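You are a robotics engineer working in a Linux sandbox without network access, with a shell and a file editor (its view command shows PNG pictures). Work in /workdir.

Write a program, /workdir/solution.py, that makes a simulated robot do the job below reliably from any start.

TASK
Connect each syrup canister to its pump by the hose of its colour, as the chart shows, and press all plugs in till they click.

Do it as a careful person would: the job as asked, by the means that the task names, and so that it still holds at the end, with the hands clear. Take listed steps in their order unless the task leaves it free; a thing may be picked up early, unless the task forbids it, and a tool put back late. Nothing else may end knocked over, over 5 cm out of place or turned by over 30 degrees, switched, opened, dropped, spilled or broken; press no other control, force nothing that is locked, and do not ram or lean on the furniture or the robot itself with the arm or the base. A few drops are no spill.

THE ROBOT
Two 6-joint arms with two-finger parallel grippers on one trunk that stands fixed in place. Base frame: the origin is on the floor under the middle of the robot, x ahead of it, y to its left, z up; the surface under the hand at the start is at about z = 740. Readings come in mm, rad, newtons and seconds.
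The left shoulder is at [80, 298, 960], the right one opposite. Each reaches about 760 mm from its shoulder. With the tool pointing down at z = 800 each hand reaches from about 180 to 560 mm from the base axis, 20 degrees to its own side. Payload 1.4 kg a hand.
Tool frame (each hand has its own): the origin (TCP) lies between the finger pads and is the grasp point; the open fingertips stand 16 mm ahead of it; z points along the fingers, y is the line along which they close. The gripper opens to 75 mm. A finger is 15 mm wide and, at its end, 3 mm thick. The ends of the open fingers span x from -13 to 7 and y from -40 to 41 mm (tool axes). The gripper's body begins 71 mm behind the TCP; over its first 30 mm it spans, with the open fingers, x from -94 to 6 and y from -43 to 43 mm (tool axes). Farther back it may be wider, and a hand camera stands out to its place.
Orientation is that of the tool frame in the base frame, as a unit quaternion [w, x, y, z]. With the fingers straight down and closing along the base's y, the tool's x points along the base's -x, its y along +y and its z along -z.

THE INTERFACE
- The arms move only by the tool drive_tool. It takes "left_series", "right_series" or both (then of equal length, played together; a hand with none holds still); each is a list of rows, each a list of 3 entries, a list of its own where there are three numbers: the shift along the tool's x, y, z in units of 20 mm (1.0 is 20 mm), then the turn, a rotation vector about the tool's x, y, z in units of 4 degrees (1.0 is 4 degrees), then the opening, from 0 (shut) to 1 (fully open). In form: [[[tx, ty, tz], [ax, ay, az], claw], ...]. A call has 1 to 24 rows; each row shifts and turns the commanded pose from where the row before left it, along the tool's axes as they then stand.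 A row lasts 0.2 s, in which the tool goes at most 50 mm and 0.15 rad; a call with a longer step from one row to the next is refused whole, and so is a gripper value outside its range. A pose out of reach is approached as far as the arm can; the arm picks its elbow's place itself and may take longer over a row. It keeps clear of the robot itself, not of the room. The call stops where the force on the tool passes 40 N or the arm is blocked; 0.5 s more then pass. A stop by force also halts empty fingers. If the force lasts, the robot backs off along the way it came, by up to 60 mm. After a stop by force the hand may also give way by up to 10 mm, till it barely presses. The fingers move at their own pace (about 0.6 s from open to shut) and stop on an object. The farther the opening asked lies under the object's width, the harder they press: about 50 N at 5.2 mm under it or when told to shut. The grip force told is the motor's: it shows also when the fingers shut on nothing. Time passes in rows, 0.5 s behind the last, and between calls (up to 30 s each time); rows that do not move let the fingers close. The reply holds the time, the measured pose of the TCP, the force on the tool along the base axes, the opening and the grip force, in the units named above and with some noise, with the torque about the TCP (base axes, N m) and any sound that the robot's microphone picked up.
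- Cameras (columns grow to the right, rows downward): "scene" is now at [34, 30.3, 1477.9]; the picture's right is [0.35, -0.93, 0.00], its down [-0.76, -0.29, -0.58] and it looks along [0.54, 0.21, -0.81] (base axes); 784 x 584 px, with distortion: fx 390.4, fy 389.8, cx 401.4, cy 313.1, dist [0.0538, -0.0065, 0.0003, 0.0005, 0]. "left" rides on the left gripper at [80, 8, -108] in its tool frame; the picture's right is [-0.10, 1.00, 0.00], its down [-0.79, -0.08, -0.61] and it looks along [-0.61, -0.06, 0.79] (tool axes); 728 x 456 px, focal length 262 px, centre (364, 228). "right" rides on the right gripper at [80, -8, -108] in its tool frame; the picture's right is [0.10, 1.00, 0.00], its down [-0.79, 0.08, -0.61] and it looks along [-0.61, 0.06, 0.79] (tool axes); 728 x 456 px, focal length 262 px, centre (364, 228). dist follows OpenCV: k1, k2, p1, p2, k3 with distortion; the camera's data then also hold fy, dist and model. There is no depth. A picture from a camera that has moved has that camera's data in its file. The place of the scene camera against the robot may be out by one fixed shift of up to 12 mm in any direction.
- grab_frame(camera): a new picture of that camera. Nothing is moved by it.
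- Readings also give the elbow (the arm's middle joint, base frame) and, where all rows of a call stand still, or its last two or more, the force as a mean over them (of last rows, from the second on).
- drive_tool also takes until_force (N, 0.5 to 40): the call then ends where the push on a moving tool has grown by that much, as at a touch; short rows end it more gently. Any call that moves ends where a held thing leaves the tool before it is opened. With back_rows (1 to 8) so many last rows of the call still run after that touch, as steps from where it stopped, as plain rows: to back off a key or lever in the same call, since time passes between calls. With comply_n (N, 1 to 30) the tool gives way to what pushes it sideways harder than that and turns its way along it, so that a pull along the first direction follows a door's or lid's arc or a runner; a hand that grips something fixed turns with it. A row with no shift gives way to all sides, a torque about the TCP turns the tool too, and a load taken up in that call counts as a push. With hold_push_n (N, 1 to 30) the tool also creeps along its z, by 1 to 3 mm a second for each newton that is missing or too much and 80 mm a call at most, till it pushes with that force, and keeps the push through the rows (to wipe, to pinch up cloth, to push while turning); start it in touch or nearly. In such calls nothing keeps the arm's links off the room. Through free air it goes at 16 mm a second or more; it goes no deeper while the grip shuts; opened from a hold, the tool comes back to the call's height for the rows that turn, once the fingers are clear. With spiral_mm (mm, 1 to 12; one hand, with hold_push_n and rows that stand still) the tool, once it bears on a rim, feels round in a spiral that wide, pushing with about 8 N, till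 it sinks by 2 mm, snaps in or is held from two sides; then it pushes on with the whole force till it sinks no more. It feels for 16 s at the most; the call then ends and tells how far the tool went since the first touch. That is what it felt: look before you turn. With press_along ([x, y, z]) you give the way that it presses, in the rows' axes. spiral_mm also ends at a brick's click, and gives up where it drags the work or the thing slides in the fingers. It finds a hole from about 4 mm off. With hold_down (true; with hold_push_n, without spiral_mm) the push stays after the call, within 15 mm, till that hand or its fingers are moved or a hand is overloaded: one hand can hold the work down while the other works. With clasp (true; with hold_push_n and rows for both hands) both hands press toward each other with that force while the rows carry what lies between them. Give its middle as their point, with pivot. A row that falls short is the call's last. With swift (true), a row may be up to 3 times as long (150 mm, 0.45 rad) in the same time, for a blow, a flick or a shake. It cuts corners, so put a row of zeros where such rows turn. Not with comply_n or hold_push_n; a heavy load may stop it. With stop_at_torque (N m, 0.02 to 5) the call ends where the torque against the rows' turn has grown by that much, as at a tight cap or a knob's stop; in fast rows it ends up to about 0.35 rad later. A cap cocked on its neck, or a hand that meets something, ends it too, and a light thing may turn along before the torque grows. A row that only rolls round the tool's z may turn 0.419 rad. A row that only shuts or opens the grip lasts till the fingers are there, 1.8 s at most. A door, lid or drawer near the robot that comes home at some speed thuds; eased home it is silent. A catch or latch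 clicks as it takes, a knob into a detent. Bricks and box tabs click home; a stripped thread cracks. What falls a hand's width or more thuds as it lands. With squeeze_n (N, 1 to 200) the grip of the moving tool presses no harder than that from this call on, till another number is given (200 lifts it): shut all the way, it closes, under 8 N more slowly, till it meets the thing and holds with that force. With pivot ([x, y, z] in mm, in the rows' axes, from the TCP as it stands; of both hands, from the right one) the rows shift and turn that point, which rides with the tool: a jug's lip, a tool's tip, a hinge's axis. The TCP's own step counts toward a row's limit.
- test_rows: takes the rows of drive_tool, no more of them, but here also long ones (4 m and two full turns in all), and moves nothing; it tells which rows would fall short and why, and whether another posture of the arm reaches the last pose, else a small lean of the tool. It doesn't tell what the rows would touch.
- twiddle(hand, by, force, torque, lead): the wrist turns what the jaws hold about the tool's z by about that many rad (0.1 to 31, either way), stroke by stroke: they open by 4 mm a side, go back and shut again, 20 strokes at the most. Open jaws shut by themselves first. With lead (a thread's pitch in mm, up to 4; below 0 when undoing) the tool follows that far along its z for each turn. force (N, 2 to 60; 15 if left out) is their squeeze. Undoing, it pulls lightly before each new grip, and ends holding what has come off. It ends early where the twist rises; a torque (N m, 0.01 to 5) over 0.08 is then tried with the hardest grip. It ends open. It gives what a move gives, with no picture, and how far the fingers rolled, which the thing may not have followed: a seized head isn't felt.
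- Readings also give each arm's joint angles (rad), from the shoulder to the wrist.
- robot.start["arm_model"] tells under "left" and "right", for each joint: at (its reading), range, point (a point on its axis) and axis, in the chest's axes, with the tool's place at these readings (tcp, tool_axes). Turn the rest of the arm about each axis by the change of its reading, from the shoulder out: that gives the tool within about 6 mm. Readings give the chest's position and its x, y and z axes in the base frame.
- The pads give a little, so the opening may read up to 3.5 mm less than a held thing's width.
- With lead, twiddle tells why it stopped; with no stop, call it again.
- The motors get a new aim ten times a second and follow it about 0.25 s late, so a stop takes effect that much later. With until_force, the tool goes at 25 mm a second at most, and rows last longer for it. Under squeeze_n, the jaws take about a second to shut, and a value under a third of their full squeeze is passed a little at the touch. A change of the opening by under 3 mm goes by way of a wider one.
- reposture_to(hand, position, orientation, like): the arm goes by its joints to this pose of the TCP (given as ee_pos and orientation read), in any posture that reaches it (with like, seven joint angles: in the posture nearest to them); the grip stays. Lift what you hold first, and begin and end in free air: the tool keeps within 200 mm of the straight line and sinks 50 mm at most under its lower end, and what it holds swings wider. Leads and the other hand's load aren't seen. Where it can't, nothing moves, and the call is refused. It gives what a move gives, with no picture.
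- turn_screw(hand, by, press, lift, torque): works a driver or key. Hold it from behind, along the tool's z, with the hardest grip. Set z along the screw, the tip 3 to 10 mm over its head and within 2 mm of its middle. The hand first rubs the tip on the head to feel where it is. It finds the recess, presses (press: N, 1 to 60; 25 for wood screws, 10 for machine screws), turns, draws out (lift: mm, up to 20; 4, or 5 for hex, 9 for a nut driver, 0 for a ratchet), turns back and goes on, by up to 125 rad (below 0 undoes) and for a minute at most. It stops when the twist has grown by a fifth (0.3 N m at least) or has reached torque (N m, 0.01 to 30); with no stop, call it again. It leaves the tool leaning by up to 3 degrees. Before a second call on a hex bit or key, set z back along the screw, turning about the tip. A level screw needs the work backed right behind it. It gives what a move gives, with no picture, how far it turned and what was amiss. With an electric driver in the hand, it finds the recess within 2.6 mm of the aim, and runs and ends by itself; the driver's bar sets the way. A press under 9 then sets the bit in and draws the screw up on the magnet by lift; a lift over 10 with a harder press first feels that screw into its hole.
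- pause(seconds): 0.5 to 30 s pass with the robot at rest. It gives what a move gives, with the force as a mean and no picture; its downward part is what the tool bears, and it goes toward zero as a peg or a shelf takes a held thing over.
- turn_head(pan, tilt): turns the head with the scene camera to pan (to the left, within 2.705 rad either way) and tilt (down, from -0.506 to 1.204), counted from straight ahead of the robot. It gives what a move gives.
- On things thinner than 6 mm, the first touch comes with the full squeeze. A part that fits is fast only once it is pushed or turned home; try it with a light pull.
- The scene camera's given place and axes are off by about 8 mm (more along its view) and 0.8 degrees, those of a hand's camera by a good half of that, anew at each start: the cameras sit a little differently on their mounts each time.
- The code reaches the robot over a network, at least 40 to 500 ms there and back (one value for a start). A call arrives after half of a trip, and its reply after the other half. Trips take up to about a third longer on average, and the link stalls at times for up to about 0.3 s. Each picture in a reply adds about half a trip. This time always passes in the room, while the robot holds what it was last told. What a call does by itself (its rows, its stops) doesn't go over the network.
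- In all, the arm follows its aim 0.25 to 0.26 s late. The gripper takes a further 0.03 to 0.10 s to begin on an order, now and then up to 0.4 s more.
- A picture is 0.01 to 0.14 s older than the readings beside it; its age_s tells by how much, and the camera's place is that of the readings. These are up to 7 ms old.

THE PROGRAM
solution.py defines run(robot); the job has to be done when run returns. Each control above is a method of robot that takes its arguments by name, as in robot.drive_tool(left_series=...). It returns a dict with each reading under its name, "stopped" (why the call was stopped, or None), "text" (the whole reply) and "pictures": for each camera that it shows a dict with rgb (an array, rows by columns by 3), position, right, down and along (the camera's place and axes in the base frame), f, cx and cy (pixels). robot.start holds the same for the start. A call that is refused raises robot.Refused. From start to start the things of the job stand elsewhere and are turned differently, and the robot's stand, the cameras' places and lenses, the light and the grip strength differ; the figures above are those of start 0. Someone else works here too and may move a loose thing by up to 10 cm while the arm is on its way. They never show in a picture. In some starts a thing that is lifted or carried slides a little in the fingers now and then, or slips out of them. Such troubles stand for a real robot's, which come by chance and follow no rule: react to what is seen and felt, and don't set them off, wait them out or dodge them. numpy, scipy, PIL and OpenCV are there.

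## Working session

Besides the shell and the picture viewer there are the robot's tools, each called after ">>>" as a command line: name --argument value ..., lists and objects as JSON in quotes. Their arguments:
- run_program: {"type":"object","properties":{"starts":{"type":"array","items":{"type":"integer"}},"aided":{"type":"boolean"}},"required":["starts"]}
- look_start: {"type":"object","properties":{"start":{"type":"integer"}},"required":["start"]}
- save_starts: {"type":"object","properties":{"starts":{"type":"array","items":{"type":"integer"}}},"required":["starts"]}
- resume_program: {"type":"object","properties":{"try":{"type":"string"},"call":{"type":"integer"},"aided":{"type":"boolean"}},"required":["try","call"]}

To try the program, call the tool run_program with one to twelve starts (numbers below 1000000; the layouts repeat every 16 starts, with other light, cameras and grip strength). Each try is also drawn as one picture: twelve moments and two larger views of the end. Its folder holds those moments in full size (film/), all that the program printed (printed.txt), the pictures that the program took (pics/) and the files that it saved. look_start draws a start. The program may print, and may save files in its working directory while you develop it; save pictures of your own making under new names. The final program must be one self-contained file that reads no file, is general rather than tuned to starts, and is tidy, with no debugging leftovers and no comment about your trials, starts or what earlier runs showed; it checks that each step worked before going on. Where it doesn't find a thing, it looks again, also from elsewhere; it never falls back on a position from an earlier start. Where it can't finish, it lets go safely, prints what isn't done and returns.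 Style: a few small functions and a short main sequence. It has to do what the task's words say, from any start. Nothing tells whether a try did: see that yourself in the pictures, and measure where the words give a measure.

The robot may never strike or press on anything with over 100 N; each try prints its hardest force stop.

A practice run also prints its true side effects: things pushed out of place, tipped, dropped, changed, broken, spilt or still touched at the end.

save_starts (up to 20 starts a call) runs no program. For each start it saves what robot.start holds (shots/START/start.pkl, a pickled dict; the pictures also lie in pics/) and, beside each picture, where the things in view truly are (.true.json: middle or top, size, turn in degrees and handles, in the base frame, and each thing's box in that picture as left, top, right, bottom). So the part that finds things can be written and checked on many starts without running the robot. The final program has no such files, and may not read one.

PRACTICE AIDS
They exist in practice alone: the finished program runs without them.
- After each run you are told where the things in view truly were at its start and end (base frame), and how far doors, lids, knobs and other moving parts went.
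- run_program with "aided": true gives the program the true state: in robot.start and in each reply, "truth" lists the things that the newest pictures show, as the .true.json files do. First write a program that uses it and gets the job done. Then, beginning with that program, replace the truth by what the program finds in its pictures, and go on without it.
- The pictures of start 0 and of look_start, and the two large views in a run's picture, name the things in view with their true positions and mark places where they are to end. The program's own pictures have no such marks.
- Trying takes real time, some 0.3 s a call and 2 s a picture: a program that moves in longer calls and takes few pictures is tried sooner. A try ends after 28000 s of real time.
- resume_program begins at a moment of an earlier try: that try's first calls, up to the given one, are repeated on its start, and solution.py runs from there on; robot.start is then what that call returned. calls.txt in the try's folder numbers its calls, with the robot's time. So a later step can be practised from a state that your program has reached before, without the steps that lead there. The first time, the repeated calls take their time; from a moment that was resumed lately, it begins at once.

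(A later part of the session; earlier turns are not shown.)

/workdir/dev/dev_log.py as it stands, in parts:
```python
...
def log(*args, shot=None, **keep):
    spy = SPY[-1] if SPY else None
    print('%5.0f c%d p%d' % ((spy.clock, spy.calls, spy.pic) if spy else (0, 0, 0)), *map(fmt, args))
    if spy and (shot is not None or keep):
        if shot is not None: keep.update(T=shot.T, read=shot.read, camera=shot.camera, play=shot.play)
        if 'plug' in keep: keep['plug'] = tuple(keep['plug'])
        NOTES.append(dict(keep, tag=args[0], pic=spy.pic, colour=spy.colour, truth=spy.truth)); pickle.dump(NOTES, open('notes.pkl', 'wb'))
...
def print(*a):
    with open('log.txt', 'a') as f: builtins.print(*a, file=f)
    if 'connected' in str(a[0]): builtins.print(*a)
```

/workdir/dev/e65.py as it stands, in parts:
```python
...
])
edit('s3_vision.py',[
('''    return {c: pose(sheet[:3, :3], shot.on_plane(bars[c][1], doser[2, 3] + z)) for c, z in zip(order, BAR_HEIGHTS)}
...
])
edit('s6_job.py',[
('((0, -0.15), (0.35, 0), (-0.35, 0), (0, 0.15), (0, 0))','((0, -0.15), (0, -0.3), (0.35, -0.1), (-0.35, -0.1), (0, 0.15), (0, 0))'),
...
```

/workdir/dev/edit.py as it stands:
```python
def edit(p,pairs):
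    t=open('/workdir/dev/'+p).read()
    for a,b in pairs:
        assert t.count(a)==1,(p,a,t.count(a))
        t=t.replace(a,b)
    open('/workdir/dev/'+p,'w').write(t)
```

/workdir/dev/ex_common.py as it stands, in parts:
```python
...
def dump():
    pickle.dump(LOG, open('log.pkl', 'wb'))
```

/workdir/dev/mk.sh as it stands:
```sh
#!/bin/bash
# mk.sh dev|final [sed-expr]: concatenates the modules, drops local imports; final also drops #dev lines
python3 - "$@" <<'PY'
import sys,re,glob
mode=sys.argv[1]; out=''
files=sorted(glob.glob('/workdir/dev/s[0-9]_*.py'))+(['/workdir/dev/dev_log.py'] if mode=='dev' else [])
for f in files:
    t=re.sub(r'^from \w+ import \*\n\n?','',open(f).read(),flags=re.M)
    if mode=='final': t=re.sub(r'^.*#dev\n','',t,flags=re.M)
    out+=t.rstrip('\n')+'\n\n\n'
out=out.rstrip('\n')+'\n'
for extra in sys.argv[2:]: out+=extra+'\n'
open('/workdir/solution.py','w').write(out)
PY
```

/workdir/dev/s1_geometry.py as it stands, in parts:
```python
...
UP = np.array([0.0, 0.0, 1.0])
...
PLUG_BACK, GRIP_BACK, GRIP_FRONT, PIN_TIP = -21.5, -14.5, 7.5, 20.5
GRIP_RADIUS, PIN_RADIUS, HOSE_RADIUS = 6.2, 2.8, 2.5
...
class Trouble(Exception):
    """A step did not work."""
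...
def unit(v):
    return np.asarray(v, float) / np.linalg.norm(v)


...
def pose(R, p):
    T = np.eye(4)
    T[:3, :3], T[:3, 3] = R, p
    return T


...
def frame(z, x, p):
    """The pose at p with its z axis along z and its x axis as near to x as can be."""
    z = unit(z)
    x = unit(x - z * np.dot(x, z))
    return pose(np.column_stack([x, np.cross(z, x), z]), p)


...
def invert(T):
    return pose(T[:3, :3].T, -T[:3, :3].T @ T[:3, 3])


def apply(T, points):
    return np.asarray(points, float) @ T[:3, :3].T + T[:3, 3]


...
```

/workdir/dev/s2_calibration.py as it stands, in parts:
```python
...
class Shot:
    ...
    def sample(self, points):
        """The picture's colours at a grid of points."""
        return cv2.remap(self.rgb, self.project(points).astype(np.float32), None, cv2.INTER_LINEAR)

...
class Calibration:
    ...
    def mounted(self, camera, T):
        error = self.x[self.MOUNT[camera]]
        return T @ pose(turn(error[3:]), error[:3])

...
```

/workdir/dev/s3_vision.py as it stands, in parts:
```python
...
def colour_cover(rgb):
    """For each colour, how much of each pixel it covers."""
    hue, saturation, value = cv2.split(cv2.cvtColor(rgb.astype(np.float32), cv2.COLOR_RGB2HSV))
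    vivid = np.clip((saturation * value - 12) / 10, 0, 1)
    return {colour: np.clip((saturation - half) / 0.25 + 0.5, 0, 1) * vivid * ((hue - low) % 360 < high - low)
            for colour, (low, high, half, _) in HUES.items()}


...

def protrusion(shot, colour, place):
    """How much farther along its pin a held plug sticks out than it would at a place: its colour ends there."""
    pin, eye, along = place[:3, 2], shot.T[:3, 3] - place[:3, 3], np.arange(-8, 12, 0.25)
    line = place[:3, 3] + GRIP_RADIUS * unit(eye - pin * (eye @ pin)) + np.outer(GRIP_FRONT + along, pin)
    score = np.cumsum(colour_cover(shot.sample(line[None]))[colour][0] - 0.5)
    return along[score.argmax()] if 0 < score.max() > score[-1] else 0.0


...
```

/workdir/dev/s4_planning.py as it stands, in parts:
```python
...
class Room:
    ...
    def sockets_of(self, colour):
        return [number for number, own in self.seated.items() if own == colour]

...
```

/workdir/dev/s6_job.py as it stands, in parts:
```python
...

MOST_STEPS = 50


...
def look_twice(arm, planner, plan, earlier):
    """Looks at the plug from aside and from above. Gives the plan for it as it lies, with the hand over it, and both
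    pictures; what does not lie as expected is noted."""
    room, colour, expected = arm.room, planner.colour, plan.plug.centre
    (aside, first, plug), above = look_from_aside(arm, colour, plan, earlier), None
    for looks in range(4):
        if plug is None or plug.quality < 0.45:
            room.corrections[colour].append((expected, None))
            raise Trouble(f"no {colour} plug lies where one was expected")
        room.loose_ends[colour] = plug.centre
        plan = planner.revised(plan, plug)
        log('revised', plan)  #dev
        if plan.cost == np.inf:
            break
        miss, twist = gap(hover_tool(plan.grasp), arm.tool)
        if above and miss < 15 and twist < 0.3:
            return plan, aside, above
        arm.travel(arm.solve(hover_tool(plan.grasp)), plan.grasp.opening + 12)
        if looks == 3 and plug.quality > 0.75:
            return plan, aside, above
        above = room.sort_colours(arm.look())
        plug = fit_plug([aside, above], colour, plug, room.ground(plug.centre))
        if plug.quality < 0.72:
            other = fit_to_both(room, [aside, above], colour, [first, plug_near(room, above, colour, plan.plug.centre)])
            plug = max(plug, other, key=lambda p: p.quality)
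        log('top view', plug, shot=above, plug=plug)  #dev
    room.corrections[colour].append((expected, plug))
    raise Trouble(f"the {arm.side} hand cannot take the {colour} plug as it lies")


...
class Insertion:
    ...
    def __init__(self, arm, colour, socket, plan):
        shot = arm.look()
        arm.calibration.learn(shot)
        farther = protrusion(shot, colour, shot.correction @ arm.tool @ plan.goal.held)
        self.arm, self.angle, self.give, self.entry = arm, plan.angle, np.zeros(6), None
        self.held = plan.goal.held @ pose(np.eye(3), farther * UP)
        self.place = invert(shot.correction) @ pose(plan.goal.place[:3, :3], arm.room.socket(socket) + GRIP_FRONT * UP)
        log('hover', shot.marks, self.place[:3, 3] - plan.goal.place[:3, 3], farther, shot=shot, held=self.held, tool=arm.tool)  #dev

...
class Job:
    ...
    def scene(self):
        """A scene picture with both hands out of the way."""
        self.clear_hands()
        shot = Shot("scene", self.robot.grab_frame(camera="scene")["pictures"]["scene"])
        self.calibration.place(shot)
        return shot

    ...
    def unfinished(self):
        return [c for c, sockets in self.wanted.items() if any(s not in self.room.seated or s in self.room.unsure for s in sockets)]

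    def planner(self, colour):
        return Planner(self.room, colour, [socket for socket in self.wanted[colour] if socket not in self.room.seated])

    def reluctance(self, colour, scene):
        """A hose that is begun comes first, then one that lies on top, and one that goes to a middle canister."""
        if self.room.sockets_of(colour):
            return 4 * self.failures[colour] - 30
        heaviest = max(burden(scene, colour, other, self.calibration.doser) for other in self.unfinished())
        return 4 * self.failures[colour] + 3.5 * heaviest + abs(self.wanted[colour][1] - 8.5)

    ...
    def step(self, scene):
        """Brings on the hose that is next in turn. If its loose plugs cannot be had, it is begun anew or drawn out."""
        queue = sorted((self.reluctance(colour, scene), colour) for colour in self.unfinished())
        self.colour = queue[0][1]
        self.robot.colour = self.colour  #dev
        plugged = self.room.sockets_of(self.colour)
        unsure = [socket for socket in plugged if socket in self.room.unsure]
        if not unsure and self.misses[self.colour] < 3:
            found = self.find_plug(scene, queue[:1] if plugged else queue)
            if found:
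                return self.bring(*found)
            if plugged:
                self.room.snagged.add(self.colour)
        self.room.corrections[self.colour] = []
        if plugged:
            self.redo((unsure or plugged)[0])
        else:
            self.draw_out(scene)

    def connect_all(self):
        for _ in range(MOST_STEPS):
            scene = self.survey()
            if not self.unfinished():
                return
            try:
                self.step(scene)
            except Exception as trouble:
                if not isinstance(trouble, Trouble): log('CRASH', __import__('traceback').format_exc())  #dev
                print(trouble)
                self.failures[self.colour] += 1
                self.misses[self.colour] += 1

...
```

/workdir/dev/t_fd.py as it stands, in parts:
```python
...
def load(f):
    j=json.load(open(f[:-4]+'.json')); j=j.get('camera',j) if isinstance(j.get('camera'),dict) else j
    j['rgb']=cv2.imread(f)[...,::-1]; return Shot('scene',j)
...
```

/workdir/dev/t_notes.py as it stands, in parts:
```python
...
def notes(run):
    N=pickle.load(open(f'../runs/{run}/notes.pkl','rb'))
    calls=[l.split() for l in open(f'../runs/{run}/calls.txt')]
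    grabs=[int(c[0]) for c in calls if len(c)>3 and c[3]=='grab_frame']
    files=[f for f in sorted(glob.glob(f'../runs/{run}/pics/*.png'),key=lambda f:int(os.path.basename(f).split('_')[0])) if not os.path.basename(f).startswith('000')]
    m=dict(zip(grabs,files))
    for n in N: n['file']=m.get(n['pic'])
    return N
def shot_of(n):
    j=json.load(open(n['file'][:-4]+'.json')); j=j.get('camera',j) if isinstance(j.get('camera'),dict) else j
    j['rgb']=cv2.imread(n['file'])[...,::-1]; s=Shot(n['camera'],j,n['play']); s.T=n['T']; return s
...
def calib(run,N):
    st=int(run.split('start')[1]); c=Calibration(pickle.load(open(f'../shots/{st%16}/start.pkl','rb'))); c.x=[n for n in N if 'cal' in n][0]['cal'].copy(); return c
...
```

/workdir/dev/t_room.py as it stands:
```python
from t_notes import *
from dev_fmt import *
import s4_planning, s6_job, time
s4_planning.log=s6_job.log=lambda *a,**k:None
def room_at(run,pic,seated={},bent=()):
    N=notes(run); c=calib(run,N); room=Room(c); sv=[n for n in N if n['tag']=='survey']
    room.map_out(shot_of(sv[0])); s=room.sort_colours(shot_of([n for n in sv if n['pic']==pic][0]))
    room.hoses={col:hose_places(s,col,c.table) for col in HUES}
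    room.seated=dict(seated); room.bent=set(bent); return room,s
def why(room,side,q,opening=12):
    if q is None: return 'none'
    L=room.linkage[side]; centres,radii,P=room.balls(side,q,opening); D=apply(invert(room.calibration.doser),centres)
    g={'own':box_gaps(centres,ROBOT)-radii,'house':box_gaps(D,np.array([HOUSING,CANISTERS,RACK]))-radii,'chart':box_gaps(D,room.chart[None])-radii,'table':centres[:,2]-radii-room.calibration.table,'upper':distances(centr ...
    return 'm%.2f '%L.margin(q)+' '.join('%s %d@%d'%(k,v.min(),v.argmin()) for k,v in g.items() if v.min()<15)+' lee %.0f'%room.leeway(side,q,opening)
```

```bash
cd /workdir/dev; cat > t_hov.py <<'E'
from t_room import *
import glob,os,sys,re,pickle
H=[]
for d in sorted(glob.glob('../runs/03[0-7]_*')+glob.glob('../runs/02[5-9]_*')):
    run=os.path.basename(d)
    try: N=notes(run); c=calib(run,N)
    except Exception as e: continue
    L=open(d+'/log.txt').read().split('\n')
    for n in N:
        if n['tag']=='hover' and n['file']:
            l=[l for l in L if ' p%d hover '%n['pic'] in l][0]; f=float(l.split()[-1])
            side=n['camera']
            place=n['T']@invert(c.mounted(side,c.mount[side]))@n['held']@pose(np.eye(3),-f*UP)
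            sv=[l for l in L if ' survey ' in l and int(l.split(' p')[1].split()[0])<n['pic']]
            H.append(dict(n={k:n[k] for k in ('file','camera','play','T','pic','colour')},run=run,place=place,f=f,seated=sv[-1] if sv else ''))
pickle.dump(H,open('/tmp/hov.pkl','wb')); print(len(H))
E
python3 t_hov.py; cat > t_stow.py <<'E'
from t_room import *
import pickle
H=pickle.load(open('/tmp/hov.pkl','rb'))
def surface(shot, place, along, aside):
    pin, eye = place[:3, 2], shot.T[:3, 3] - place[:3, 3]
    out = unit(eye - pin * (eye @ pin))
    return colour_cover(shot.sample(place[:3, 3] + GRIP_RADIUS * out + np.multiply.outer(along, pin) + np.multiply.outer(aside, np.cross(pin, out))[:, None]))
def prot(shot,colour,place):
    along=np.arange(-8,12,0.25)
    middle,left,right=surface(shot,place,GRIP_FRONT+along,[0,-11,11])[colour]
    score=np.cumsum(middle-0.5); end=along[score.argmax()]
    crossed=min(side[abs(along-end+3)<9].max() for side in (left,right))
    return (end if 0<score.max()>score[-1] else 0.0), crossed
R=[];D=[]
for h in H:
    n=h['n']; s=shot_of(n)
    e,cr=prot(s,n['colour'],h['place']); D.append(e-h['f'])
    if h['f']>2.9 or (cr>0.6 and e>1.5): print(h['run'],n['pic'],n['colour'],h['f'],e,'%.2f'%cr)
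    for c,v in surface(s,h['place'],np.arange(GRIP_BACK,GRIP_FRONT-3),np.arange(-4,4.1)).items():
        if c!=n['colour']: R.append((v.mean(),h['run'],n['pic'],n['colour'],c,c in h['seated']))
print(np.percentile(D,[1,10,50,90,99]))
for r in sorted(R)[::-1][:25]: print('%.2f'%r[0],*r[1:])
E
python3 t_stow.py
```

```text
351
025_start21 445 blue 3.5 2.25 0.00
025_start21 482 blue 4.0 3.75 0.00
025_start25 64 red 4.25 4.25 0.00
025_start25 342 orange 1.25 1.75 0.63
025_start25 372 green 3.25 3.25 0.00
025_start37 64 purple 3.75 3.25 0.00
029_start41 231 green 5.25 5.5 1.00
029_start53 281 green 4.75 3.5 1.00
029_start53 348 red 2.25 2.25 1.00
029_start57 189 green 3.0 3.5 0.00
029_start69 241 green 7.25 5.25 1.00
029_start69 392 red 2.0 2.5 1.00
031_start73 86 red 6.25 6.0 1.00
031_start73 273 orange 6.5 6.75 0.00
031_start73 472 blue 7.0 6.5 1.00
031_start73 505 blue 10.0 8.75 1.00
031_start85 446 red 5.25 5.0 1.00
031_start89 392 yellow 4.0 3.5 0.00
034_start100 94 red 7.25 6.75 1.00
034_start100 130 purple 3.0 3.25 0.00
034_start100 197 orange 5.5 5.5 0.00
034_start97 90 red 5.5 4.75 1.00
037_start104 120 blue 3.25 4.5 0.00
037_start106 185 purple 4.5 3.5 0.00
037_start108 177 blue 3.5 3.75 0.00
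037_start109 74 red 3.0 3.5 0.18
037_start111 229 orange 5.0 4.0 0.00
037_start111 322 green 3.75 4.0 1.00
037_start5027 335 orange 9.75 8.75 1.00
037_start98 407 blue 8.5 8.5 0.00
[-1.62 -0.75  0.    0.5   1.25]
0.63 037_start5027 466 yellow orange False
0.34 031_start89 572 blue green True
0.30 034_start103 327 red green True
0.22 029_start41 776 purple green True
0.17 034_start96 270 orange red True
0.16 029_start41 776 purple red True
0.14 025_start25 290 orange red False
0.13 037_start5027 298 orange red True
0.13 025_start21 353 orange red False
0.11 025_start37 418 orange red False
0.10 029_start57 404 orange red True
0.09 037_start5027 335 orange red True
0.09 034_start100 470 blue green True
0.08 029_start41 776 purple yellow True
0.08 025_start37 233 orange red False
0.08 025_start21 383 orange red False
0.08 037_start110 244 green red True
0.08 031_start89 497 orange red True
0.07 028_start21 37 orange green True
0.07 029_start69 268 orange red False
0.07 025_start25 342 orange red False
0.06 037_start5027 429 yellow orange False
0.06 025_start37 745 orange red True
0.06 037_start108 413 orange red True
0.06 037_start110 330 orange red True
```

```bash
cd /workdir/dev; cat res.sh; cat dev_resume.py 2>/dev/null; cat > e40.py <<'E'
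from edit import edit
edit('s3_vision.py',[('''def protrusion(shot, colour, place):
    """How much farther along its pin a held plug sticks out than it would at a place: its colour ends there."""
    pin, eye, along = place[:3, 2], shot.T[:3, 3] - place[:3, 3], np.arange(-8, 12, 0.25)
    line = place[:3, 3] + GRIP_RADIUS * unit(eye - pin * (eye @ pin)) + np.outer(GRIP_FRONT + along, pin)
    score = np.cumsum(colour_cover(shot.sample(line[None]))[colour][0] - 0.5)
    return along[score.argmax()] if 0 < score.max() > score[-1] else 0.0
''','''def colours_on_plug(shot, place, along, aside):
    """The colours that show on the near side of a plug at a place, in lines along its pin."""
    face = frame(place[:3, 2], shot.T[:3, 3] - place[:3, 3], place[:3, 3])
    z, y = np.meshgrid(along, aside)
    return colour_cover(shot.sample(apply(face, np.stack([np.full(z.shape, GRIP_RADIUS), y, z], -1))))


def protrusion(shot, colour, place):
    """How much farther along its pin a held plug sticks out than it would at a place: its colour ends there, unless
    that is its hose, which crosses before it."""
    along = np.arange(-8, 12, 0.25)
    middle, *sides = colours_on_plug(shot, place, GRIP_FRONT + along, [0, -11, 11])[colour]
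    score = np.cumsum(middle - 0.5)
    end = along[score.argmax()] if 0 < score.max() > score[-1] else 0.0
    return min(end, 0.0) if all(side[abs(along - end + 3) < 9].max() > 0.6 for side in sides) else end


def colours_caught(shot, place):
    """The colours that cover much of a held plug."""
    covers = colours_on_plug(shot, place, np.arange(GRIP_BACK, GRIP_FRONT - 3), np.arange(-4, 5))
    return {colour for colour, cover in covers.items() if cover.mean() > 0.25}
''')])
edit('s6_job.py',[('''MOST_STEPS = 50
''','''MOST_STEPS, MOST_FAILURES = 70, 25
'''),
('''        farther = protrusion(shot, colour, shot.correction @ arm.tool @ plan.goal.held)
''','''        plug = shot.correction @ arm.tool @ plan.goal.held
        for other in colours_caught(shot, plug) - {colour, *arm.room.seated.values()}:
            arm.room.bent.add(other)
            raise Trouble(f"the {other} hose has come along with the {colour} plug")
        farther = protrusion(shot, colour, plug)
'''),
('''        """A hose that is begun comes first, then one that lies on top, and one that goes to a middle canister."""
        if self.room.sockets_of(colour):
            return 4 * self.failures[colour] - 30
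''','''        """A hose that is begun comes first, then one that has been moved or lies on top, and one for a middle canister."""
        if self.room.sockets_of(colour) or colour in self.room.bent:
            return 3 * self.failures[colour] - (40 if self.room.sockets_of(colour) else 30)
'''),
('''        queue = sorted((self.reluctance(colour, scene), colour) for colour in self.unfinished())
''','''        queue = sorted((self.reluctance(colour, scene), colour) for colour in self.pending())
'''),
('''    def planner(self, colour):
''','''    def pending(self):
        return [colour for colour in self.unfinished() if self.failures[colour] < MOST_FAILURES]

    def planner(self, colour):
'''),
('''            if not self.unfinished():
                return
''','''            if not self.pending():
                return
'''),
('''        if plan.cost == np.inf:
            raise Trouble(f"neither the''','''        if plan.cost == np.inf:
            self.failures[self.colour] += 4
            raise Trouble(f"neither the'''),
])
E
python3 e40.py; sed -n '/^def frame/,/^def /p' s1_geometry.py
```

```text
#!/bin/bash
# res.sh RUN PIC COLOURS STEPS [MISSES WATCH]
cd /workdir/dev; S=$(grep " p$2 survey" ../runs/$1/log.txt | head -1 | sed 's/.*survey //; s/} .*/}/')
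./mk.sh dev "MOST_STEPS=$4" "RUN='$1'; SEATED=$S; ONLY='$3'.split(','); MISSES=${5:-0}; WATCH=${6:-0}"; cat resume1.py resume2.py >> ../solution.py; echo $S
def frame(z, x, p):
    """The pose at p with its z axis along z and its x axis as near to x as can be."""
    z = unit(z)
    x = unit(x - z * np.dot(x, z))
    return pose(np.column_stack([x, np.cross(z, x), z]), p)


def shifted(T, by):
```

```bash
cd /workdir/dev; cat > e41.py <<'E'
from edit import edit
edit('s6_job.py',[('''        for other in colours_caught(shot, plug) - {colour, *arm.room.seated.values()}:
            arm.room.bent.add(other)
            raise Trouble(f"the {other} hose has come along with the {colour} plug")
''','''        caught = colours_caught(shot, plug) - {colour, *arm.room.seated.values()}
        if caught:
            arm.room.bent |= caught
            raise Trouble(f"another hose has come along with the {colour} plug")
''')])
E
python3 e41.py; cat resume1.py resume2.py; cat > t_stow2.py <<'E'
from t_room import *
import pickle
H=pickle.load(open('/tmp/hov.pkl','rb'))
for h in H:
    n=h['n']; s=shot_of(n)
    e=protrusion(s,n['colour'],h['place']); c=colours_caught(s,h['place'])-{n['colour']}
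    if abs(e-h['f'])>1.8 or c: print(h['run'],n['pic'],n['colour'],h['f'],e,c)
E
python3 t_stow2.py; ./res.sh 037_start5027 453 yellow,orange 12
```

```text
def rebuilt(robot, run, st, seated):
    start = pickle.load(open(f'/workdir/shots/{st}/start.pkl', 'rb'))
    N = pickle.load(open(f'/workdir/runs/{run}/notes.pkl', 'rb'))
    spy = Spy(robot); now = robot.start
    spy.start = dict(start, **{k: v for k, v in now.items() if k not in ('pictures', 'arm_model')})
    job = Job(spy)
    job.calibration.linkage.update(Calibration(start).linkage); job.calibration.mount = Calibration(start).mount
    n = [n for n in N if 'cal' in n][0]
    job.calibration.x = n['cal'].copy(); job.calibration.prior = n['cal'].copy(); job.calibration.spread = job.calibration.spread / 30
    job.calibration.covariance = np.diag(job.calibration.spread ** 2)
    job.room.outline = n['outline']; job.room.seated = dict(seated)
    job.wanted = dict(yellow=(2, 6), orange=(0, 7), green=(4, 8), red=(1, 9), blue=(5, 10), purple=(3, 11))
    for arm in job.arms.values():
        try: arm.give_up('sync')
        except Trouble: pass
        arm.claw = min(75, round(arm.opening))
    job.room.shunned = {s: [] for s in SIDES}
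    return job

def run(robot):
    job = rebuilt(robot, RUN, int(RUN.split('start')[1]) % 16, SEATED)
    def learn(shot):
        job.calibration.match(shot); job.calibration.place(shot); return True
    job.calibration.learn = learn
    outline = job.room.outline; job.room.map_out(job.scene()); job.room.outline = outline
    job.wanted = {c: job.wanted[c] for c in ONLY}
    log('chart', cal=job.calibration.x.copy(), outline=outline)
    if MISSES: job.misses[ONLY[0]] = 3
    job.connect_all(); job.clear_hands(); job.report()
_follow = Arm.follow
def follow(self, path, pace=40.0):
    if WATCH and pace == 28 and path:
        z = [self.linkage.tool(q)[2, 3] for q in path]; top = [i for i in range(len(z)) if z[i] > max(z) - 8]
        for a, b in zip([0, top[0], top[-1]], [top[0], top[-1], len(path) - 1]):
            _follow(self, path[a:b + 1], pace); self.robot.grab_frame(camera='scene'); log('watch', self.tool[:3, 3])
    else: _follow(self, path, pace)
Arm.follow = follow
029_start41 231 green 5.25 0.0 set()
029_start53 153 orange 0.75 -2.0 set()
029_start53 281 green 4.75 0.0 set()
029_start53 348 red 2.25 0.0 set()
029_start69 241 green 7.25 0.0 set()
029_start69 392 red 2.0 0.0 set()
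031_start73 86 red 6.25 0.0 set()
031_start73 472 blue 7.0 0.0 set()
031_start73 505 blue 10.0 0.0 set()
031_start85 446 red 5.25 0.0 set()
031_start89 572 blue -0.75 -1.0 {'green'}
034_start100 94 red 7.25 0.0 set()
034_start103 236 purple 2.75 0.25 set()
034_start103 327 red -0.75 -1.25 {'green'}
034_start96 299 purple 0.75 -1.5 set()
034_start97 90 red 5.5 0.0 set()
037_start111 322 green 3.75 0.0 set()
037_start5027 335 orange 9.75 0.0 set()
037_start5027 466 yellow -0.25 0.0 {'orange'}
{1: 'red', 9: 'red', 3: 'purple', 11: 'purple', 2: 'yellow'}
```

>>> resume_program --try "037_start5027" --call 453

```text
start 5027: the program ran to its end; ended at 1680 s after 328 calls; force stops 0; side effects: none; picture: runs/038_start5027/film.png
truly, at the start (base frame, mm): yellow hose middle [431.0, 612.0, 743.0]; yellow hose plug middle [291.0, 569.0, 746.0], turned -88.0 degrees; yellow hose plug middle [575.0, 578.0, 746.0], turned -88.0 degrees; orange hose middle [384.0, -161.0, 744.0]; orange hose plug middle [248.0, -105.0, 746.0], turned -97.0 degrees; orange hose plug middle [528.0, -136.0, 748.0], turned -94.0 degrees; green hose middle [355.0, 29.0, 743.0]; green hose plug middle [235.0, 116.0, 746.0], turned -110.0 degrees; green hose plug middle [502.0, 16.0, 746.0], turned -110.0 degrees; red hose middle [447.0, 695.0, 743.0]; red hose plug middle [299.0, 686.0, 746.0], turned -102.0 degrees; red hose plug middle [578.0, 628.0, 746.0], turned -102.0 degrees; blue hose middle [377.0, 481.0, 743.0]; blue hose plug middle [248.0, 409.0, 746.0], turned -76.0 degrees; blue hose plug middle [525.0, 478.0, 746.0], turned -76.0 degrees; purple hose middle [437.0, -127.0, 745.0]
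truly, at the end (base frame, mm): yellow hose middle [432.0, 380.0, 862.0]; yellow hose plug middle [405.0, 298.0, 808.0], turned -48.0 degrees; yellow hose plug middle [495.0, 410.0, 873.0], turned 38.0 degrees; orange hose middle [379.0, 312.0, 821.0]; orange hose plug middle [385.0, 262.0, 808.0], turned -172.0 degrees; orange hose plug middle [405.0, 410.0, 808.0], turned -142.0 degrees; green hose middle [355.0, 30.0, 743.0]; green hose plug middle [234.0, 116.0, 746.0], turned -110.0 degrees; green hose plug middle [502.0, 16.0, 746.0], turned -110.0 degrees; red hose middle [485.0, 319.0, 893.0]; red hose plug middle [405.0, 354.0, 808.0], turned -78.0 degrees; red hose plug middle [495.0, 242.0, 873.0], turned -154.0 degrees; blue hose middle [384.0, 485.0, 743.0]; blue hose plug middle [272.0, 399.0, 746.0], turned -63.0 degrees; blue hose plug middle [525.0, 477.0, 746.0], turned -79.0 degrees; purple hose middle [491.0, 198.0, 885.0]
not connected: orange
```

```bash
cd /workdir; grep -v " press \| probe \|revised" runs/038_start5027/log.txt | cut -c1-210 | head -130
```

```text
  966 c3 p3 chart
  966 c4 p4 survey {1: 'red', 9: 'red', 3: 'purple', 11: 'purple', 2: 'yellow'} set()
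  966 c4 p4 candidate yellow Plug([219.  505.4 745. ] yaw -173 dip 2 q 0.82) Plan(direct left a55 cost 0.3 g 0.3 open 22 roll 0 s 0.0 goal [485. 415.] dir 1) 8.0 0
  966 c4 p4 candidate yellow Plug([344.5 394.3 797.3] yaw -42 dip -1 q 0.48) None 0.0 0
  966 c4 p4 candidate yellow Plug([312.8 472.2 744.8] yaw 139 dip 1 q 0.47) Plan(STAGE left a-90 cost 7.3 g 0.0 open 22 roll 0 s 0.5 goal [239. 485.] dir 131) 8.0 0
  966 c4 p4 CHOSEN yellow 6 Plan(direct left a55 cost 0.3 g 0.3 open 22 roll 0 s 0.0 goal [485. 415.] dir 1)
  974 c6 p6 side view Plug([217.6 502.9 744.9] yaw 179 dip 1 q 0.87) Plug([218.  500.1 750.6] yaw 165 dip 29 q 0.81)
  980 c8 p8 top view Plug([217.2 497.4 755.4] yaw 150 dip 47 q 0.88)
  984 c10 p10 top view Plug([217.3 497.5 755.5] yaw 148 dip 48 q 0.87)
  984 c10 p10 landing -1 [-178.  -15.  104.] 6.4
  988 c13 p10 down [ 0.58  0.64 -0.4 ]
  989 c14 p10 shut 12.2 [ 1.76 -0.37 -0.74]
  991 c15 p10 landing -1 [-179.  -15.  104.] 6.4
another hose has come along with the yellow plug
  998 c18 p17 pull 0 21.40138065075996 12.1 [3.0, 0.6, -0.8]
  999 c19 p17 landing 0 [224. -90. 221.] 15.6
the yellow plug is laid down again
 1014 c25 p25 survey {1: 'red', 9: 'red', 3: 'purple', 11: 'purple', 2: 'yellow'} set()
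 1014 c25 p25 candidate yellow Plug([235.5 485.5 748.4] yaw -131 dip 22 q 0.89) Plan(direct left a75 cost 0.5 g 0.3 open 22 roll -12 s 0.2 goal [485. 415.] dir -29) 7.0 0
 1014 c25 p25 candidate yellow Plug([343.1 390.  799.5] yaw -49 dip -0 q 0.51) None 0.0 0
 1014 c25 p25 CHOSEN yellow 6 Plan(direct left a75 cost 0.5 g 0.3 open 22 roll -12 s 0.2 goal [485. 415.] dir -29)
 1021 c27 p27 side view Plug([227.7 467.6 744.9] yaw -159 dip 1 q 0.87) Plug([227.7 471.4 755.1] yaw -142 dip 46 q 0.90)
 1024 c29 p29 top view Plug([228.2 471.2 754.4] yaw -142 dip 43 q 0.87)
 1030 c32 p32 top view Plug([226.9 471.8 755.6] yaw -142 dip 48 q 0.86)
 1034 c34 p34 top view Plug([228.  471.  754.5] yaw -143 dip 43 q 0.87)
 1040 c36 p34 AGAIN Plug([228.  471.  754.5] yaw -143 dip 43 q 0.87) 0.11724188964372698
 1044 c38 p38 side view Plug([226.2 468.  744.7] yaw -154 dip -0 q 0.79) Plug([228.2 471.2 754.6] yaw -141 dip 44 q 0.85)
 1049 c40 p40 top view Plug([227.4 471.6 755.2] yaw -140 dip 46 q 0.85)
 1049 c40 p40 landing -1 [-188.  -11.  104.] 6.5
 1057 c47 p40 down [1.2  2.02 1.02]
 1058 c48 p40 shut 11.6 [1.36 0.91 0.78]
 1060 c49 p40 landing -1 [-190.   -9.  104.] 6.4
another hose has come along with the yellow plug
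 1066 c52 p51 pull 0 20.94487993482562 11.6 [0.4, 0.6, -1.4]
 1068 c53 p51 landing 0 [ 185. -111.  221.] 15.8
the yellow plug is laid down again
 1083 c59 p59 survey {1: 'red', 9: 'red', 3: 'purple', 11: 'purple', 2: 'yellow'} set()
 1083 c59 p59 candidate yellow Plug([275.7 495.5 745. ] yaw -130 dip 2 q 0.89) Plan(direct left a75 cost 0.2 g 0.0 open 22 roll -0 s 0.2 goal [485. 415.] dir -29) 8.0 0
 1083 c59 p59 candidate yellow Plug([347.2 429.1 774.2] yaw 114 dip -0 q 0.69) None 0.0 0
 1083 c59 p59 candidate yellow Plug([337.2 414.2 796.5] yaw 115 dip -0 q 0.66) Plan(direct left a75 cost 0.8 g 0.6 open 26 roll -25 s 0.2 goal [485. 415.] dir -29) 0.0 0
 1083 c59 p59 candidate yellow Plug([344.8 502.7 744.8] yaw 103 dip -0 q 0.60) Plan(STAGE left a-90 cost 7.2 g 0.0 open 22 roll 0 s 0.5 goal [273. 509.] dir 121) 8.0 0
 1083 c59 p59 CHOSEN yellow 6 Plan(direct left a75 cost 0.8 g 0.6 open 26 roll -25 s 0.2 goal [485. 415.] dir -29)
 1089 c61 p61 side view Plug([276.9 490.7 745.1] yaw -144 dip 3 q 0.92) Plug([273.7 490.5 749.7] yaw -136 dip 26 q 0.89)
 1093 c63 p63 top view Plug([273.7 490.5 749.8] yaw -136 dip 26 q 0.89)
 1093 c63 p63 landing 1 [-167.   11.  104.] 6.8
 1101 c70 p63 down [0.36 1.16 0.48]
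 1103 c71 p63 shut 3.2 [ 1.34 -0.48  2.6 ]
the left hand has missed the plug
 1110 c76 p76 survey {1: 'red', 9: 'red', 3: 'purple', 11: 'purple', 2: 'yellow'} set()
 1110 c76 p76 UNPLUG yellow 2 123 Plan(direct left a55 cost 0.8 g 0.1 open 26 roll 0 s 0.1 goal [395. 303.] dir 21) 21.0
 1121 c80 p76 gripped 12.0
          !! drive_tool None ['heard: pop']
 1123 c81 p76 pull 0 23.387586823729748 11.9 [-0.5, 0.8, -1.0]
 1124 c82 p76 landing 0 [-122.   45.  273.] 11.2
 1130 c84 p84 hover [0 4] [ 0.55 -0.38  0.29] -0.25
          !! drive_tool None ['heard: snap']
 1144 c92 p84 SEATED yellow 2
 1151 c96 p96 survey {1: 'red', 9: 'red', 3: 'purple', 11: 'purple', 2: 'yellow'} set()
 1151 c96 p96 candidate orange Plug([328.  444.4 744.8] yaw -3 dip -0 q 0.86) Plan(direct left a70 cost 3.4 g 2.3 open 30 roll 0 s 0.1 goal [394. 415.] dir -19) 8.0 1.5
 1151 c96 p96 candidate orange Plug([229.4 529.5 753.7] yaw -73 dip 40 q 0.63) Plan(direct left a55 cost 0.0 g 0.0 open 40 roll -0 s 0.0 goal [394. 415.] dir 1) 8.0 1.5
 1151 c96 p96 candidate yellow Plug([267.6 472.7 747.9] yaw -109 dip 20 q 0.86) Plan(direct left a75 cost 0.2 g 0.0 open 22 roll 0 s 0.2 goal [485. 415.] dir -29) 8.0 0
 1151 c96 p96 candidate yellow Plug([345.9 427.8 778.5] yaw 118 dip -0 q 0.71) None 8.0 0
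 1151 c96 p96 candidate yellow Plug([336.4 414.9 799.3] yaw 118 dip -0 q 0.64) Plan(direct left a75 cost 0.8 g 0.6 open 26 roll -13 s 0.2 goal [485. 415.] dir -29) 3.3 0
 1151 c96 p96 candidate yellow Plug([305.8 528.4 744.8] yaw 151 dip -0 q 0.53) Plan(direct left a75 cost 0.5 g 0.3 open 26 roll 0 s 0.2 goal [485. 415.] dir -29) 8.0 0
 1151 c96 p96 CHOSEN yellow 6 Plan(direct left a75 cost 0.2 g 0.0 open 22 roll 0 s 0.2 goal [485. 415.] dir -29)
 1158 c98 p98 side view Plug([264.2 466.9 744.8] yaw -109 dip 1 q 0.82) Plug([264.8 467.1 745.9] yaw -111 dip 9 q 0.84)
 1161 c100 p100 top view Plug([264.4 468.5 745.5] yaw -112 dip 6 q 0.81)
 1161 c100 p100 landing -1 [-173.   -3.  104.] 6.3
 1169 c107 p100 down [0.62 0.25 1.04]
 1170 c108 p100 shut 11.9 [ 3.83 -1.04  0.88]
 1172 c109 p100 landing -1 [-171.   -3.  104.] 6.5
 1178 c112 p112 hover [] [-0. -0. -0.] -2.25
          !! drive_tool None ['heard: snap']
 1187 c118 p112 SEATED yellow 6
 1196 c122 p122 survey {1: 'red', 9: 'red', 3: 'purple', 11: 'purple', 2: 'yellow', 6: 'yellow'} set()
 1196 c122 p122 candidate orange Plug([328.5 439.2 744.8] yaw 2 dip -0 q 0.89) Plan(direct left a70 cost 4.1 g 3.1 open 34 roll -0 s 0.1 goal [394. 415.] dir -19) 8.0 3.0
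 1196 c122 p122 candidate orange Plug([229.3 527.4 753.8] yaw -73 dip 41 q 0.55) Plan(direct left a55 cost 0.0 g 0.0 open 40 roll 0 s 0.0 goal [394. 415.] dir 1) 8.0 3.0
 1196 c122 p122 CHOSEN orange 0 Plan(direct left a70 cost 4.1 g 3.1 open 34 roll -0 s 0.1 goal [394. 415.] dir -19)
 1201 c124 p124 side view Plug([328.3 437.3 745.5] yaw 13 dip 6 q 0.84) Plug([328.8 438.2 746.2] yaw 10 dip 12 q 0.86)
 1208 c126 p126 top view Plug([328.4 438.6 746.7] yaw 10 dip 15 q 0.86)
 1208 c126 p126 landing -1 [-165.  -39.  227.] 16.7
 1217 c133 p126 down [ 0.88 -0.48  2.25]
 1218 c134 p126 shut 11.9 [2.22 7.69 0.82]
 1219 c135 p126 landing -1 [-165.  -38.  227.] 17.1
 1236 c139 p139 hover [0] [ 0.32 -0.29  0.73] -3.25
 1256 c155 p139 regrip [1.63 0.49 6.99] 12.1
 1273 c169 p139 regrip [1.46 1.43 7.46] 12.2
          !! drive_tool None ['heard: snap']
 1276 c171 p139 SEATED orange 0
 1284 c175 p175 survey {1: 'red', 9: 'red', 3: 'purple', 11: 'purple', 2: 'yellow', 6: 'yellow', 0: 'orange'} set()
 1284 c175 p175 candidate orange Plug([330.1 315.1 745.2] yaw 16 dip -2 q 0.80) Plan(STAGE right a75 cost 13.1 g 5.2 open 26 roll 25 s 0.8 goal [276. 206.] dir -119) 8.0 0
 1284 c175 p175 candidate orange Plug([359.  396.8 754.8] yaw 47 dip -2 q 0.67) None 0.0 0
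 1284 c175 p175 candidate orange Plug([345.2 380.9 785.3] yaw 47 dip -1 q 0.67) None 0.0 0
 1284 c175 p175 candidate orange Plug([345.2 331.6 757.5] yaw -76 dip 1 q 0.60) None 0.2 0
 1284 c175 p175 candidate orange Plug([405.8 418.8 805. ] yaw 85 dip -1 q 0.55) Plan(STAGE left a-75 cost 13.8 g 4.8 open 34 roll 0 s 1.7 goal [254. 610.] dir 126) 3.0 0
 1334 c192 p190 CHOSEN orange 7 Plan(STAGE right a75 cost 13.1 g 5.2 open 26 roll 25 s 0.8 goal [276. 206.] dir -119)
 1346 c195 p195 side view Plug([328.1 315.  744.9] yaw 17 dip -1 q 0.85) Plug([328.2 314.9 745.3] yaw 16 dip -2 q 0.82)
 1348 c197 p197 top view Plug([328.1 315.3 745.3] yaw 17 dip -2 q 0.84)
 1348 c197 p197 AGAIN Plug([328.1 315.3 745.3] yaw 17 dip -2 q 0.84) 0.007834455190876029
 1350 c199 p199 side view Plug([327.8 315.5 744.8] yaw 18 dip 0 q 0.85) Plug([327.8 315.5 745.2] yaw 17 dip -1 q 0.85)
 1352 c201 p201 top view Plug([328.  315.4 745.3] yaw 17 dip -2 q 0.84)
 1352 c201 p201 landing -1 [ 60. 102.  63.] 13.2
 1361 c208 p201 down [1.77 2.27 2.63]
 1362 c209 p201 shut 11.7 [0.79 5.79 3.16]
 1364 c210 p201 landing 0 [ 56. 107.  63.] 12.8
 1369 c211 p201 SHORT [1.17 0.85 1.3  0.33 1.65 0.12] [1.17 0.85 1.31 0.41 1.65 0.12] [4.2, 9.8, -0.5] [1.171, 0.845, 0.0, 1.297, 0.325, 1.656, 0.119]
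the right arm fell 29 mm short
 1381 c217 p217 survey {1: 'red', 9: 'red', 3: 'purple', 11: 'purple', 2: 'yellow', 6: 'yellow', 0: 'orange'} set()
 1381 c217 p217 candidate orange Plug([333.5 288.7 744.9] yaw -23 dip -1 q 0.69) Plan(STAGE right a75 cost 15.5 g 5.4 open 30 roll 25 s 1.4 goal [314. 188.] dir -109) 8.0 0
 1381 c217 p217 candidate orange Plug([403.9 418.6 805.2] yaw 71 dip -2 q 0.60) Plan(STAGE left a-60 cost 12.2 g 3.0 open 30 roll 0 s 1.7 goal [276. 206.] dir -119) 0.0 0
 1381 c217 p217 candidate orange Plug([345.  338.9 748.7] yaw 84 dip -1 q 0.59) None 0.0 0
 1417 c229 p227 candidate orange Plug([394.2 413.4 805. ] yaw 94 dip 2 q 0.88) Plan(direct left a75 cost 6.0 g 3.5 open 26 roll -0 s 2.5 goal [485. 359.] dir -19) 0.0 0
 1417 c229 p227 CHOSEN orange 7 Plan(direct left a75 cost 6.0 g 3.5 open 26 roll -0 s 2.5 goal [485. 359.] dir -19)
 1428 c233 p233 side view None Plug([394.3 414.3 806.5] yaw 99 dip 14 q 0.44)
no orange plug lies where one was expected
 1438 c237 p237 survey {1: 'red', 9: 'red', 3: 'purple', 11: 'purple', 2: 'yellow', 6: 'yellow', 0: 'orange'} set()
 1438 c237 p237 candidate orange Plug([333.5 288.7 744.9] yaw -23 dip -1 q 0.69) Plan(STAGE right a75 cost 15.6 g 5.4 open 30 roll 25 s 1.4 goal [314. 188.] dir -109) 8.0 0
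 1438 c237 p237 candidate orange Plug([345.  338.9 748.6] yaw 84 dip -1 q 0.59) None 0.0 0
 1491 c254 p252 CHOSEN orange 7 Plan(STAGE right a75 cost 15.6 g 5.4 open 30 roll 25 s 1.4 goal [314. 188.] dir -109)
 1501 c257 p257 side view Plug([333.9 288.9 745.2] yaw -24 dip -2 q 0.69) Plug([333.8 289.  745.4] yaw -24 dip -2 q 0.69)
 1510 c260 p260 top view Plug([331.2 287.5 746.8] yaw -28 dip -5 q 0.66)
the right hand cannot take the orange plug as it lies
 1524 c264 p264 survey {1: 'red', 9: 'red', 3: 'purple', 11: 'purple', 2: 'yellow', 6: 'yellow', 0: 'orange'} set()
 1524 c264 p264 UNPLUG orange 0 -121 Plan(direct left a55 cost 3.0 g 0.0 open 26 roll 0 s 0.0 goal [394. 415.] dir 1) 1.0
 1536 c268 p264 gripped 12.6
          !! drive_tool None ['heard: pop']
 1538 c269 p264 pull 0 20.99943638309594 12.3 [0.4, -0.7, -2.8]
 1539 c270 p264 landing 0 [-123.   -1.  273.] 9.0
 1544 c272 p272 hover [] [0. 0. 0.] -1.25
          !! drive_tool None ['heard: snap']
```

```bash
cd /workdir; python3 - <<'E'
from PIL import Image, ImageDraw
import glob,os
fs=sorted(glob.glob('runs/038_start5027/pics/*scene.png'),key=lambda f:int(os.path.basename(f).split('_')[0]))[-14:]
print(len(fs))
W=Image.new('RGB',(390*4,300*4))
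for i,f in enumerate(fs):
    im=Image.open(f).convert('RGB').crop((90,130,480,430))
    ImageDraw.Draw(im).text((5,5),os.path.basename(f),fill=(255,0,0))
    W.paste(im,(390*(i%4),300*(i//4)))
W.save(f'/tmp/m0.png')
E
```

```text
14
```

View /tmp/m0.png

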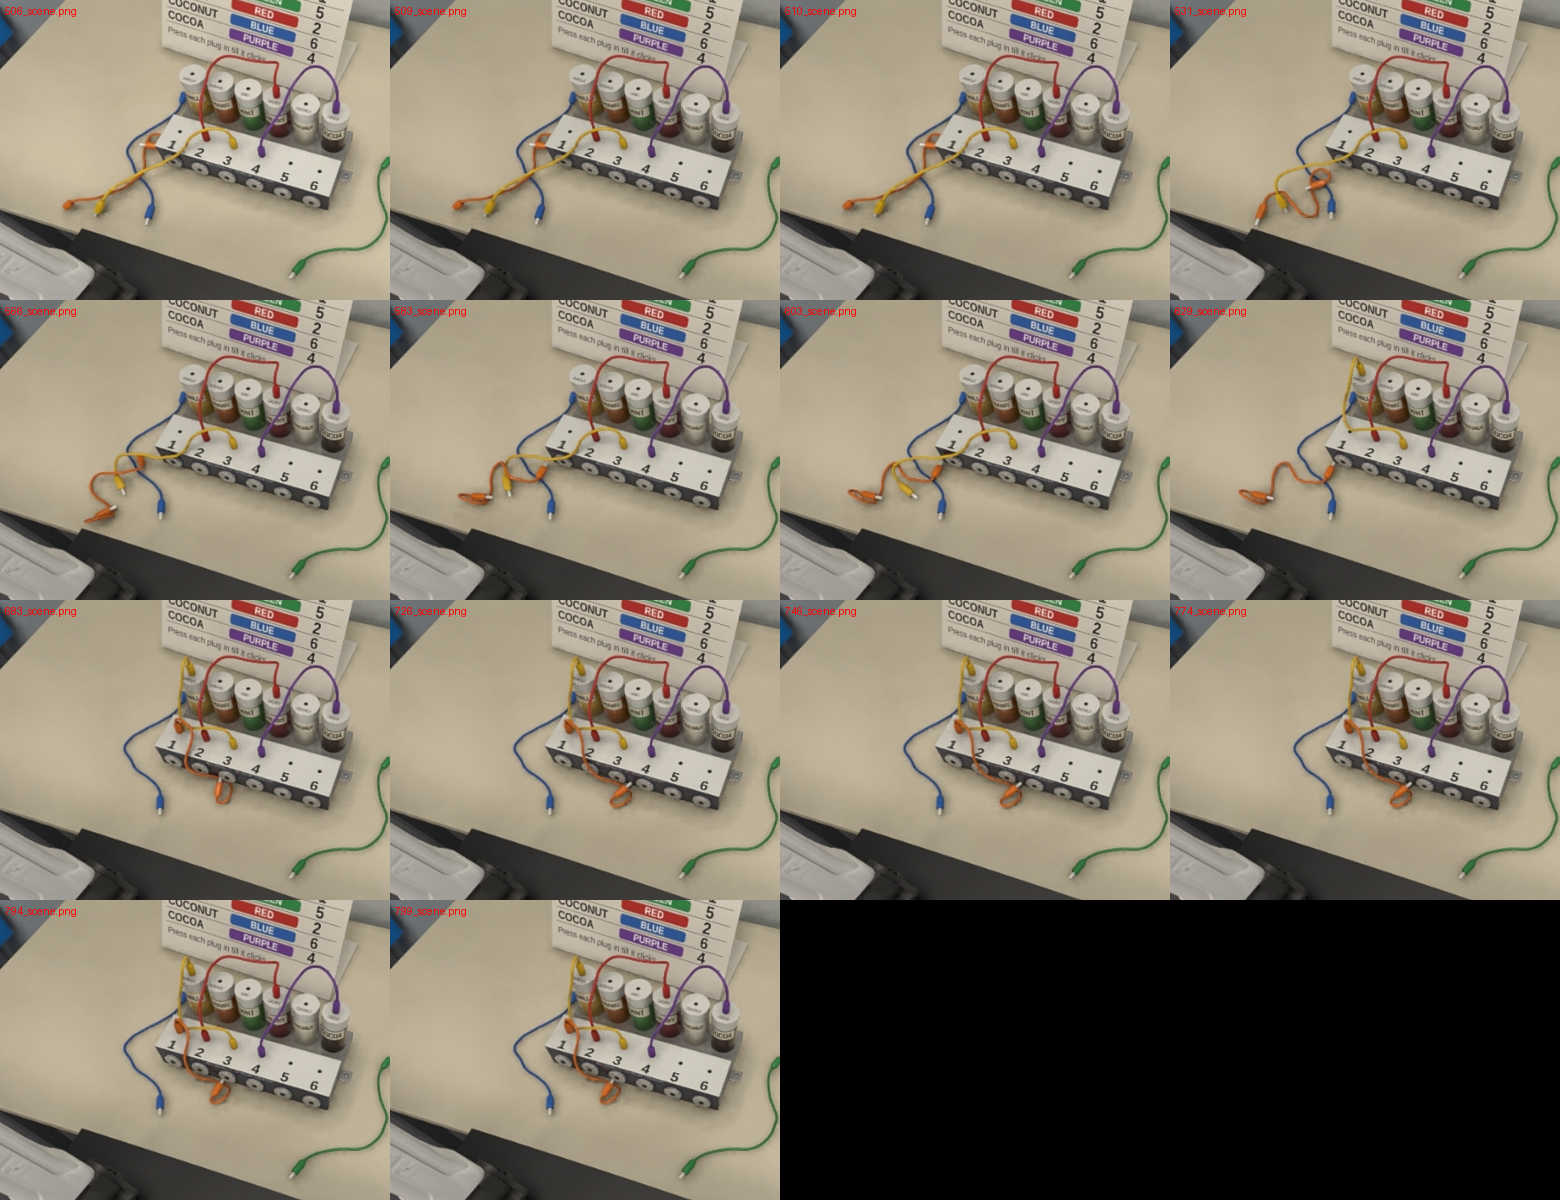

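```bash
cd /workdir; mkdir -p dev/bak10; cp dev/s[0-9]_*.py dev/bak10/; dev/mk.sh final; wc -l solution.py; grep -n "#dev\|log(\|Spy\|pickle\|open(\|truth" solution.py; python3 -m pyflakes solution.py 2>&1 | head; python3 -c "import solution"; awk 'length>130' solution.py | wc -l; awk '{ if (length>m) m=length } END {print m}' solution.py; grep -n "#" solution.py | grep -v "# -----" | cut -c1-170; sed -n 1,40p solution.py; tail -16 solution.py
```

```text
2071 solution.py
372:            return np.einsum("msi,mij,msj->ms", miss, np.linalg.inv(S), miss), np.log(np.linalg.det(S))[:, None], J, miss
python3.13: No module named pyflakes
15
151
17:# The doser, in its own frame: the origin lies on its top amid the pump sockets, x away from the robot.
24:# A plug, along its axis from its middle.
29:STIFFNESS = np.array([80.0, 80, 80, 10, 10, 10])  # of the joints, in N m per rad
448:# Each colour's range of hue in degrees, the saturation at which a pixel is half covered by it, and its faintest tint.
451:HOUSING_CHROMA = 42  # the doser's housing is blue too, but duller than this
453:# Boxes in the doser's frame, as their lowest and highest corners.
736:FLAT = np.array([[0, -1, 0], [-1, 0, 0], [0, 0, -1]])  # the axes of print on the doser's top: along, down and into it
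818:# The robot's own plate and the feet of its arms, as boxes in the base frame.
828:# Angles between the fingers and the pin, each with what speaks against it. A hose that has been handled stays bent,
829:# and fingers that slant over it would press on its hump and rock the plug back.
837:# The directions, from the doser's x axis, in which a hose may run from its first socket to its loose end.
"""Connects six syrup canisters to their pumps with the coloured hoses that the chart names.

Lengths are in mm and angles in rad. Poses are 4 x 4 matrices in the base frame.
"""
import functools
import itertools
from collections import Counter, namedtuple

import cv2
import numpy as np
from scipy.optimize import least_squares, linear_sum_assignment
from scipy.spatial.transform import Rotation

SIDES = ("left", "right")
UP = np.array([0.0, 0.0, 1.0])

# The doser, in its own frame: the origin lies on its top amid the pump sockets, x away from the robot.
ROW = 56.0 * (2.5 - np.arange(6))
MARKS = np.array([[x, y, z] for x, z in ((0, 0), (90.8, 63.7), (-50, -33.7)) for y in ROW])
MARK_NORMALS = np.array([UP] * 12 + [[-1, 0, 0]] * 6)
DOSER_HEIGHT = 60.0
NOMINAL_TABLE = 740.0

# A plug, along its axis from its middle.
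PLUG_BACK, GRIP_BACK, GRIP_FRONT, PIN_TIP = -21.5, -14.5, 7.5, 20.5
GRIP_RADIUS, PIN_RADIUS, HOSE_RADIUS = 6.2, 2.8, 2.5
PIN_LENGTH, HOSE_LENGTH = PIN_TIP - GRIP_FRONT, 350.0

STIFFNESS = np.array([80.0, 80, 80, 10, 10, 10])  # of the joints, in N m per rad


class Trouble(Exception):
    """A step did not work."""


# ---------------------------------------------------------------- geometry

def unit(v):
    return np.asarray(v, float) / np.linalg.norm(v)

    def report(self):
        missing = self.unfinished() if self.wanted else list(HUES)
        print("not connected: " + ", ".join(missing) if missing else "all six hoses are connected, and all plugs have clicked")


def run(robot):
    job = Job(robot)
    try:
        job.find_things()
        job.calibrate_arms()
        job.read_chart()
        job.connect_all()
    except Exception as trouble:
        print(trouble)
    job.clear_hands()
    job.report()
```

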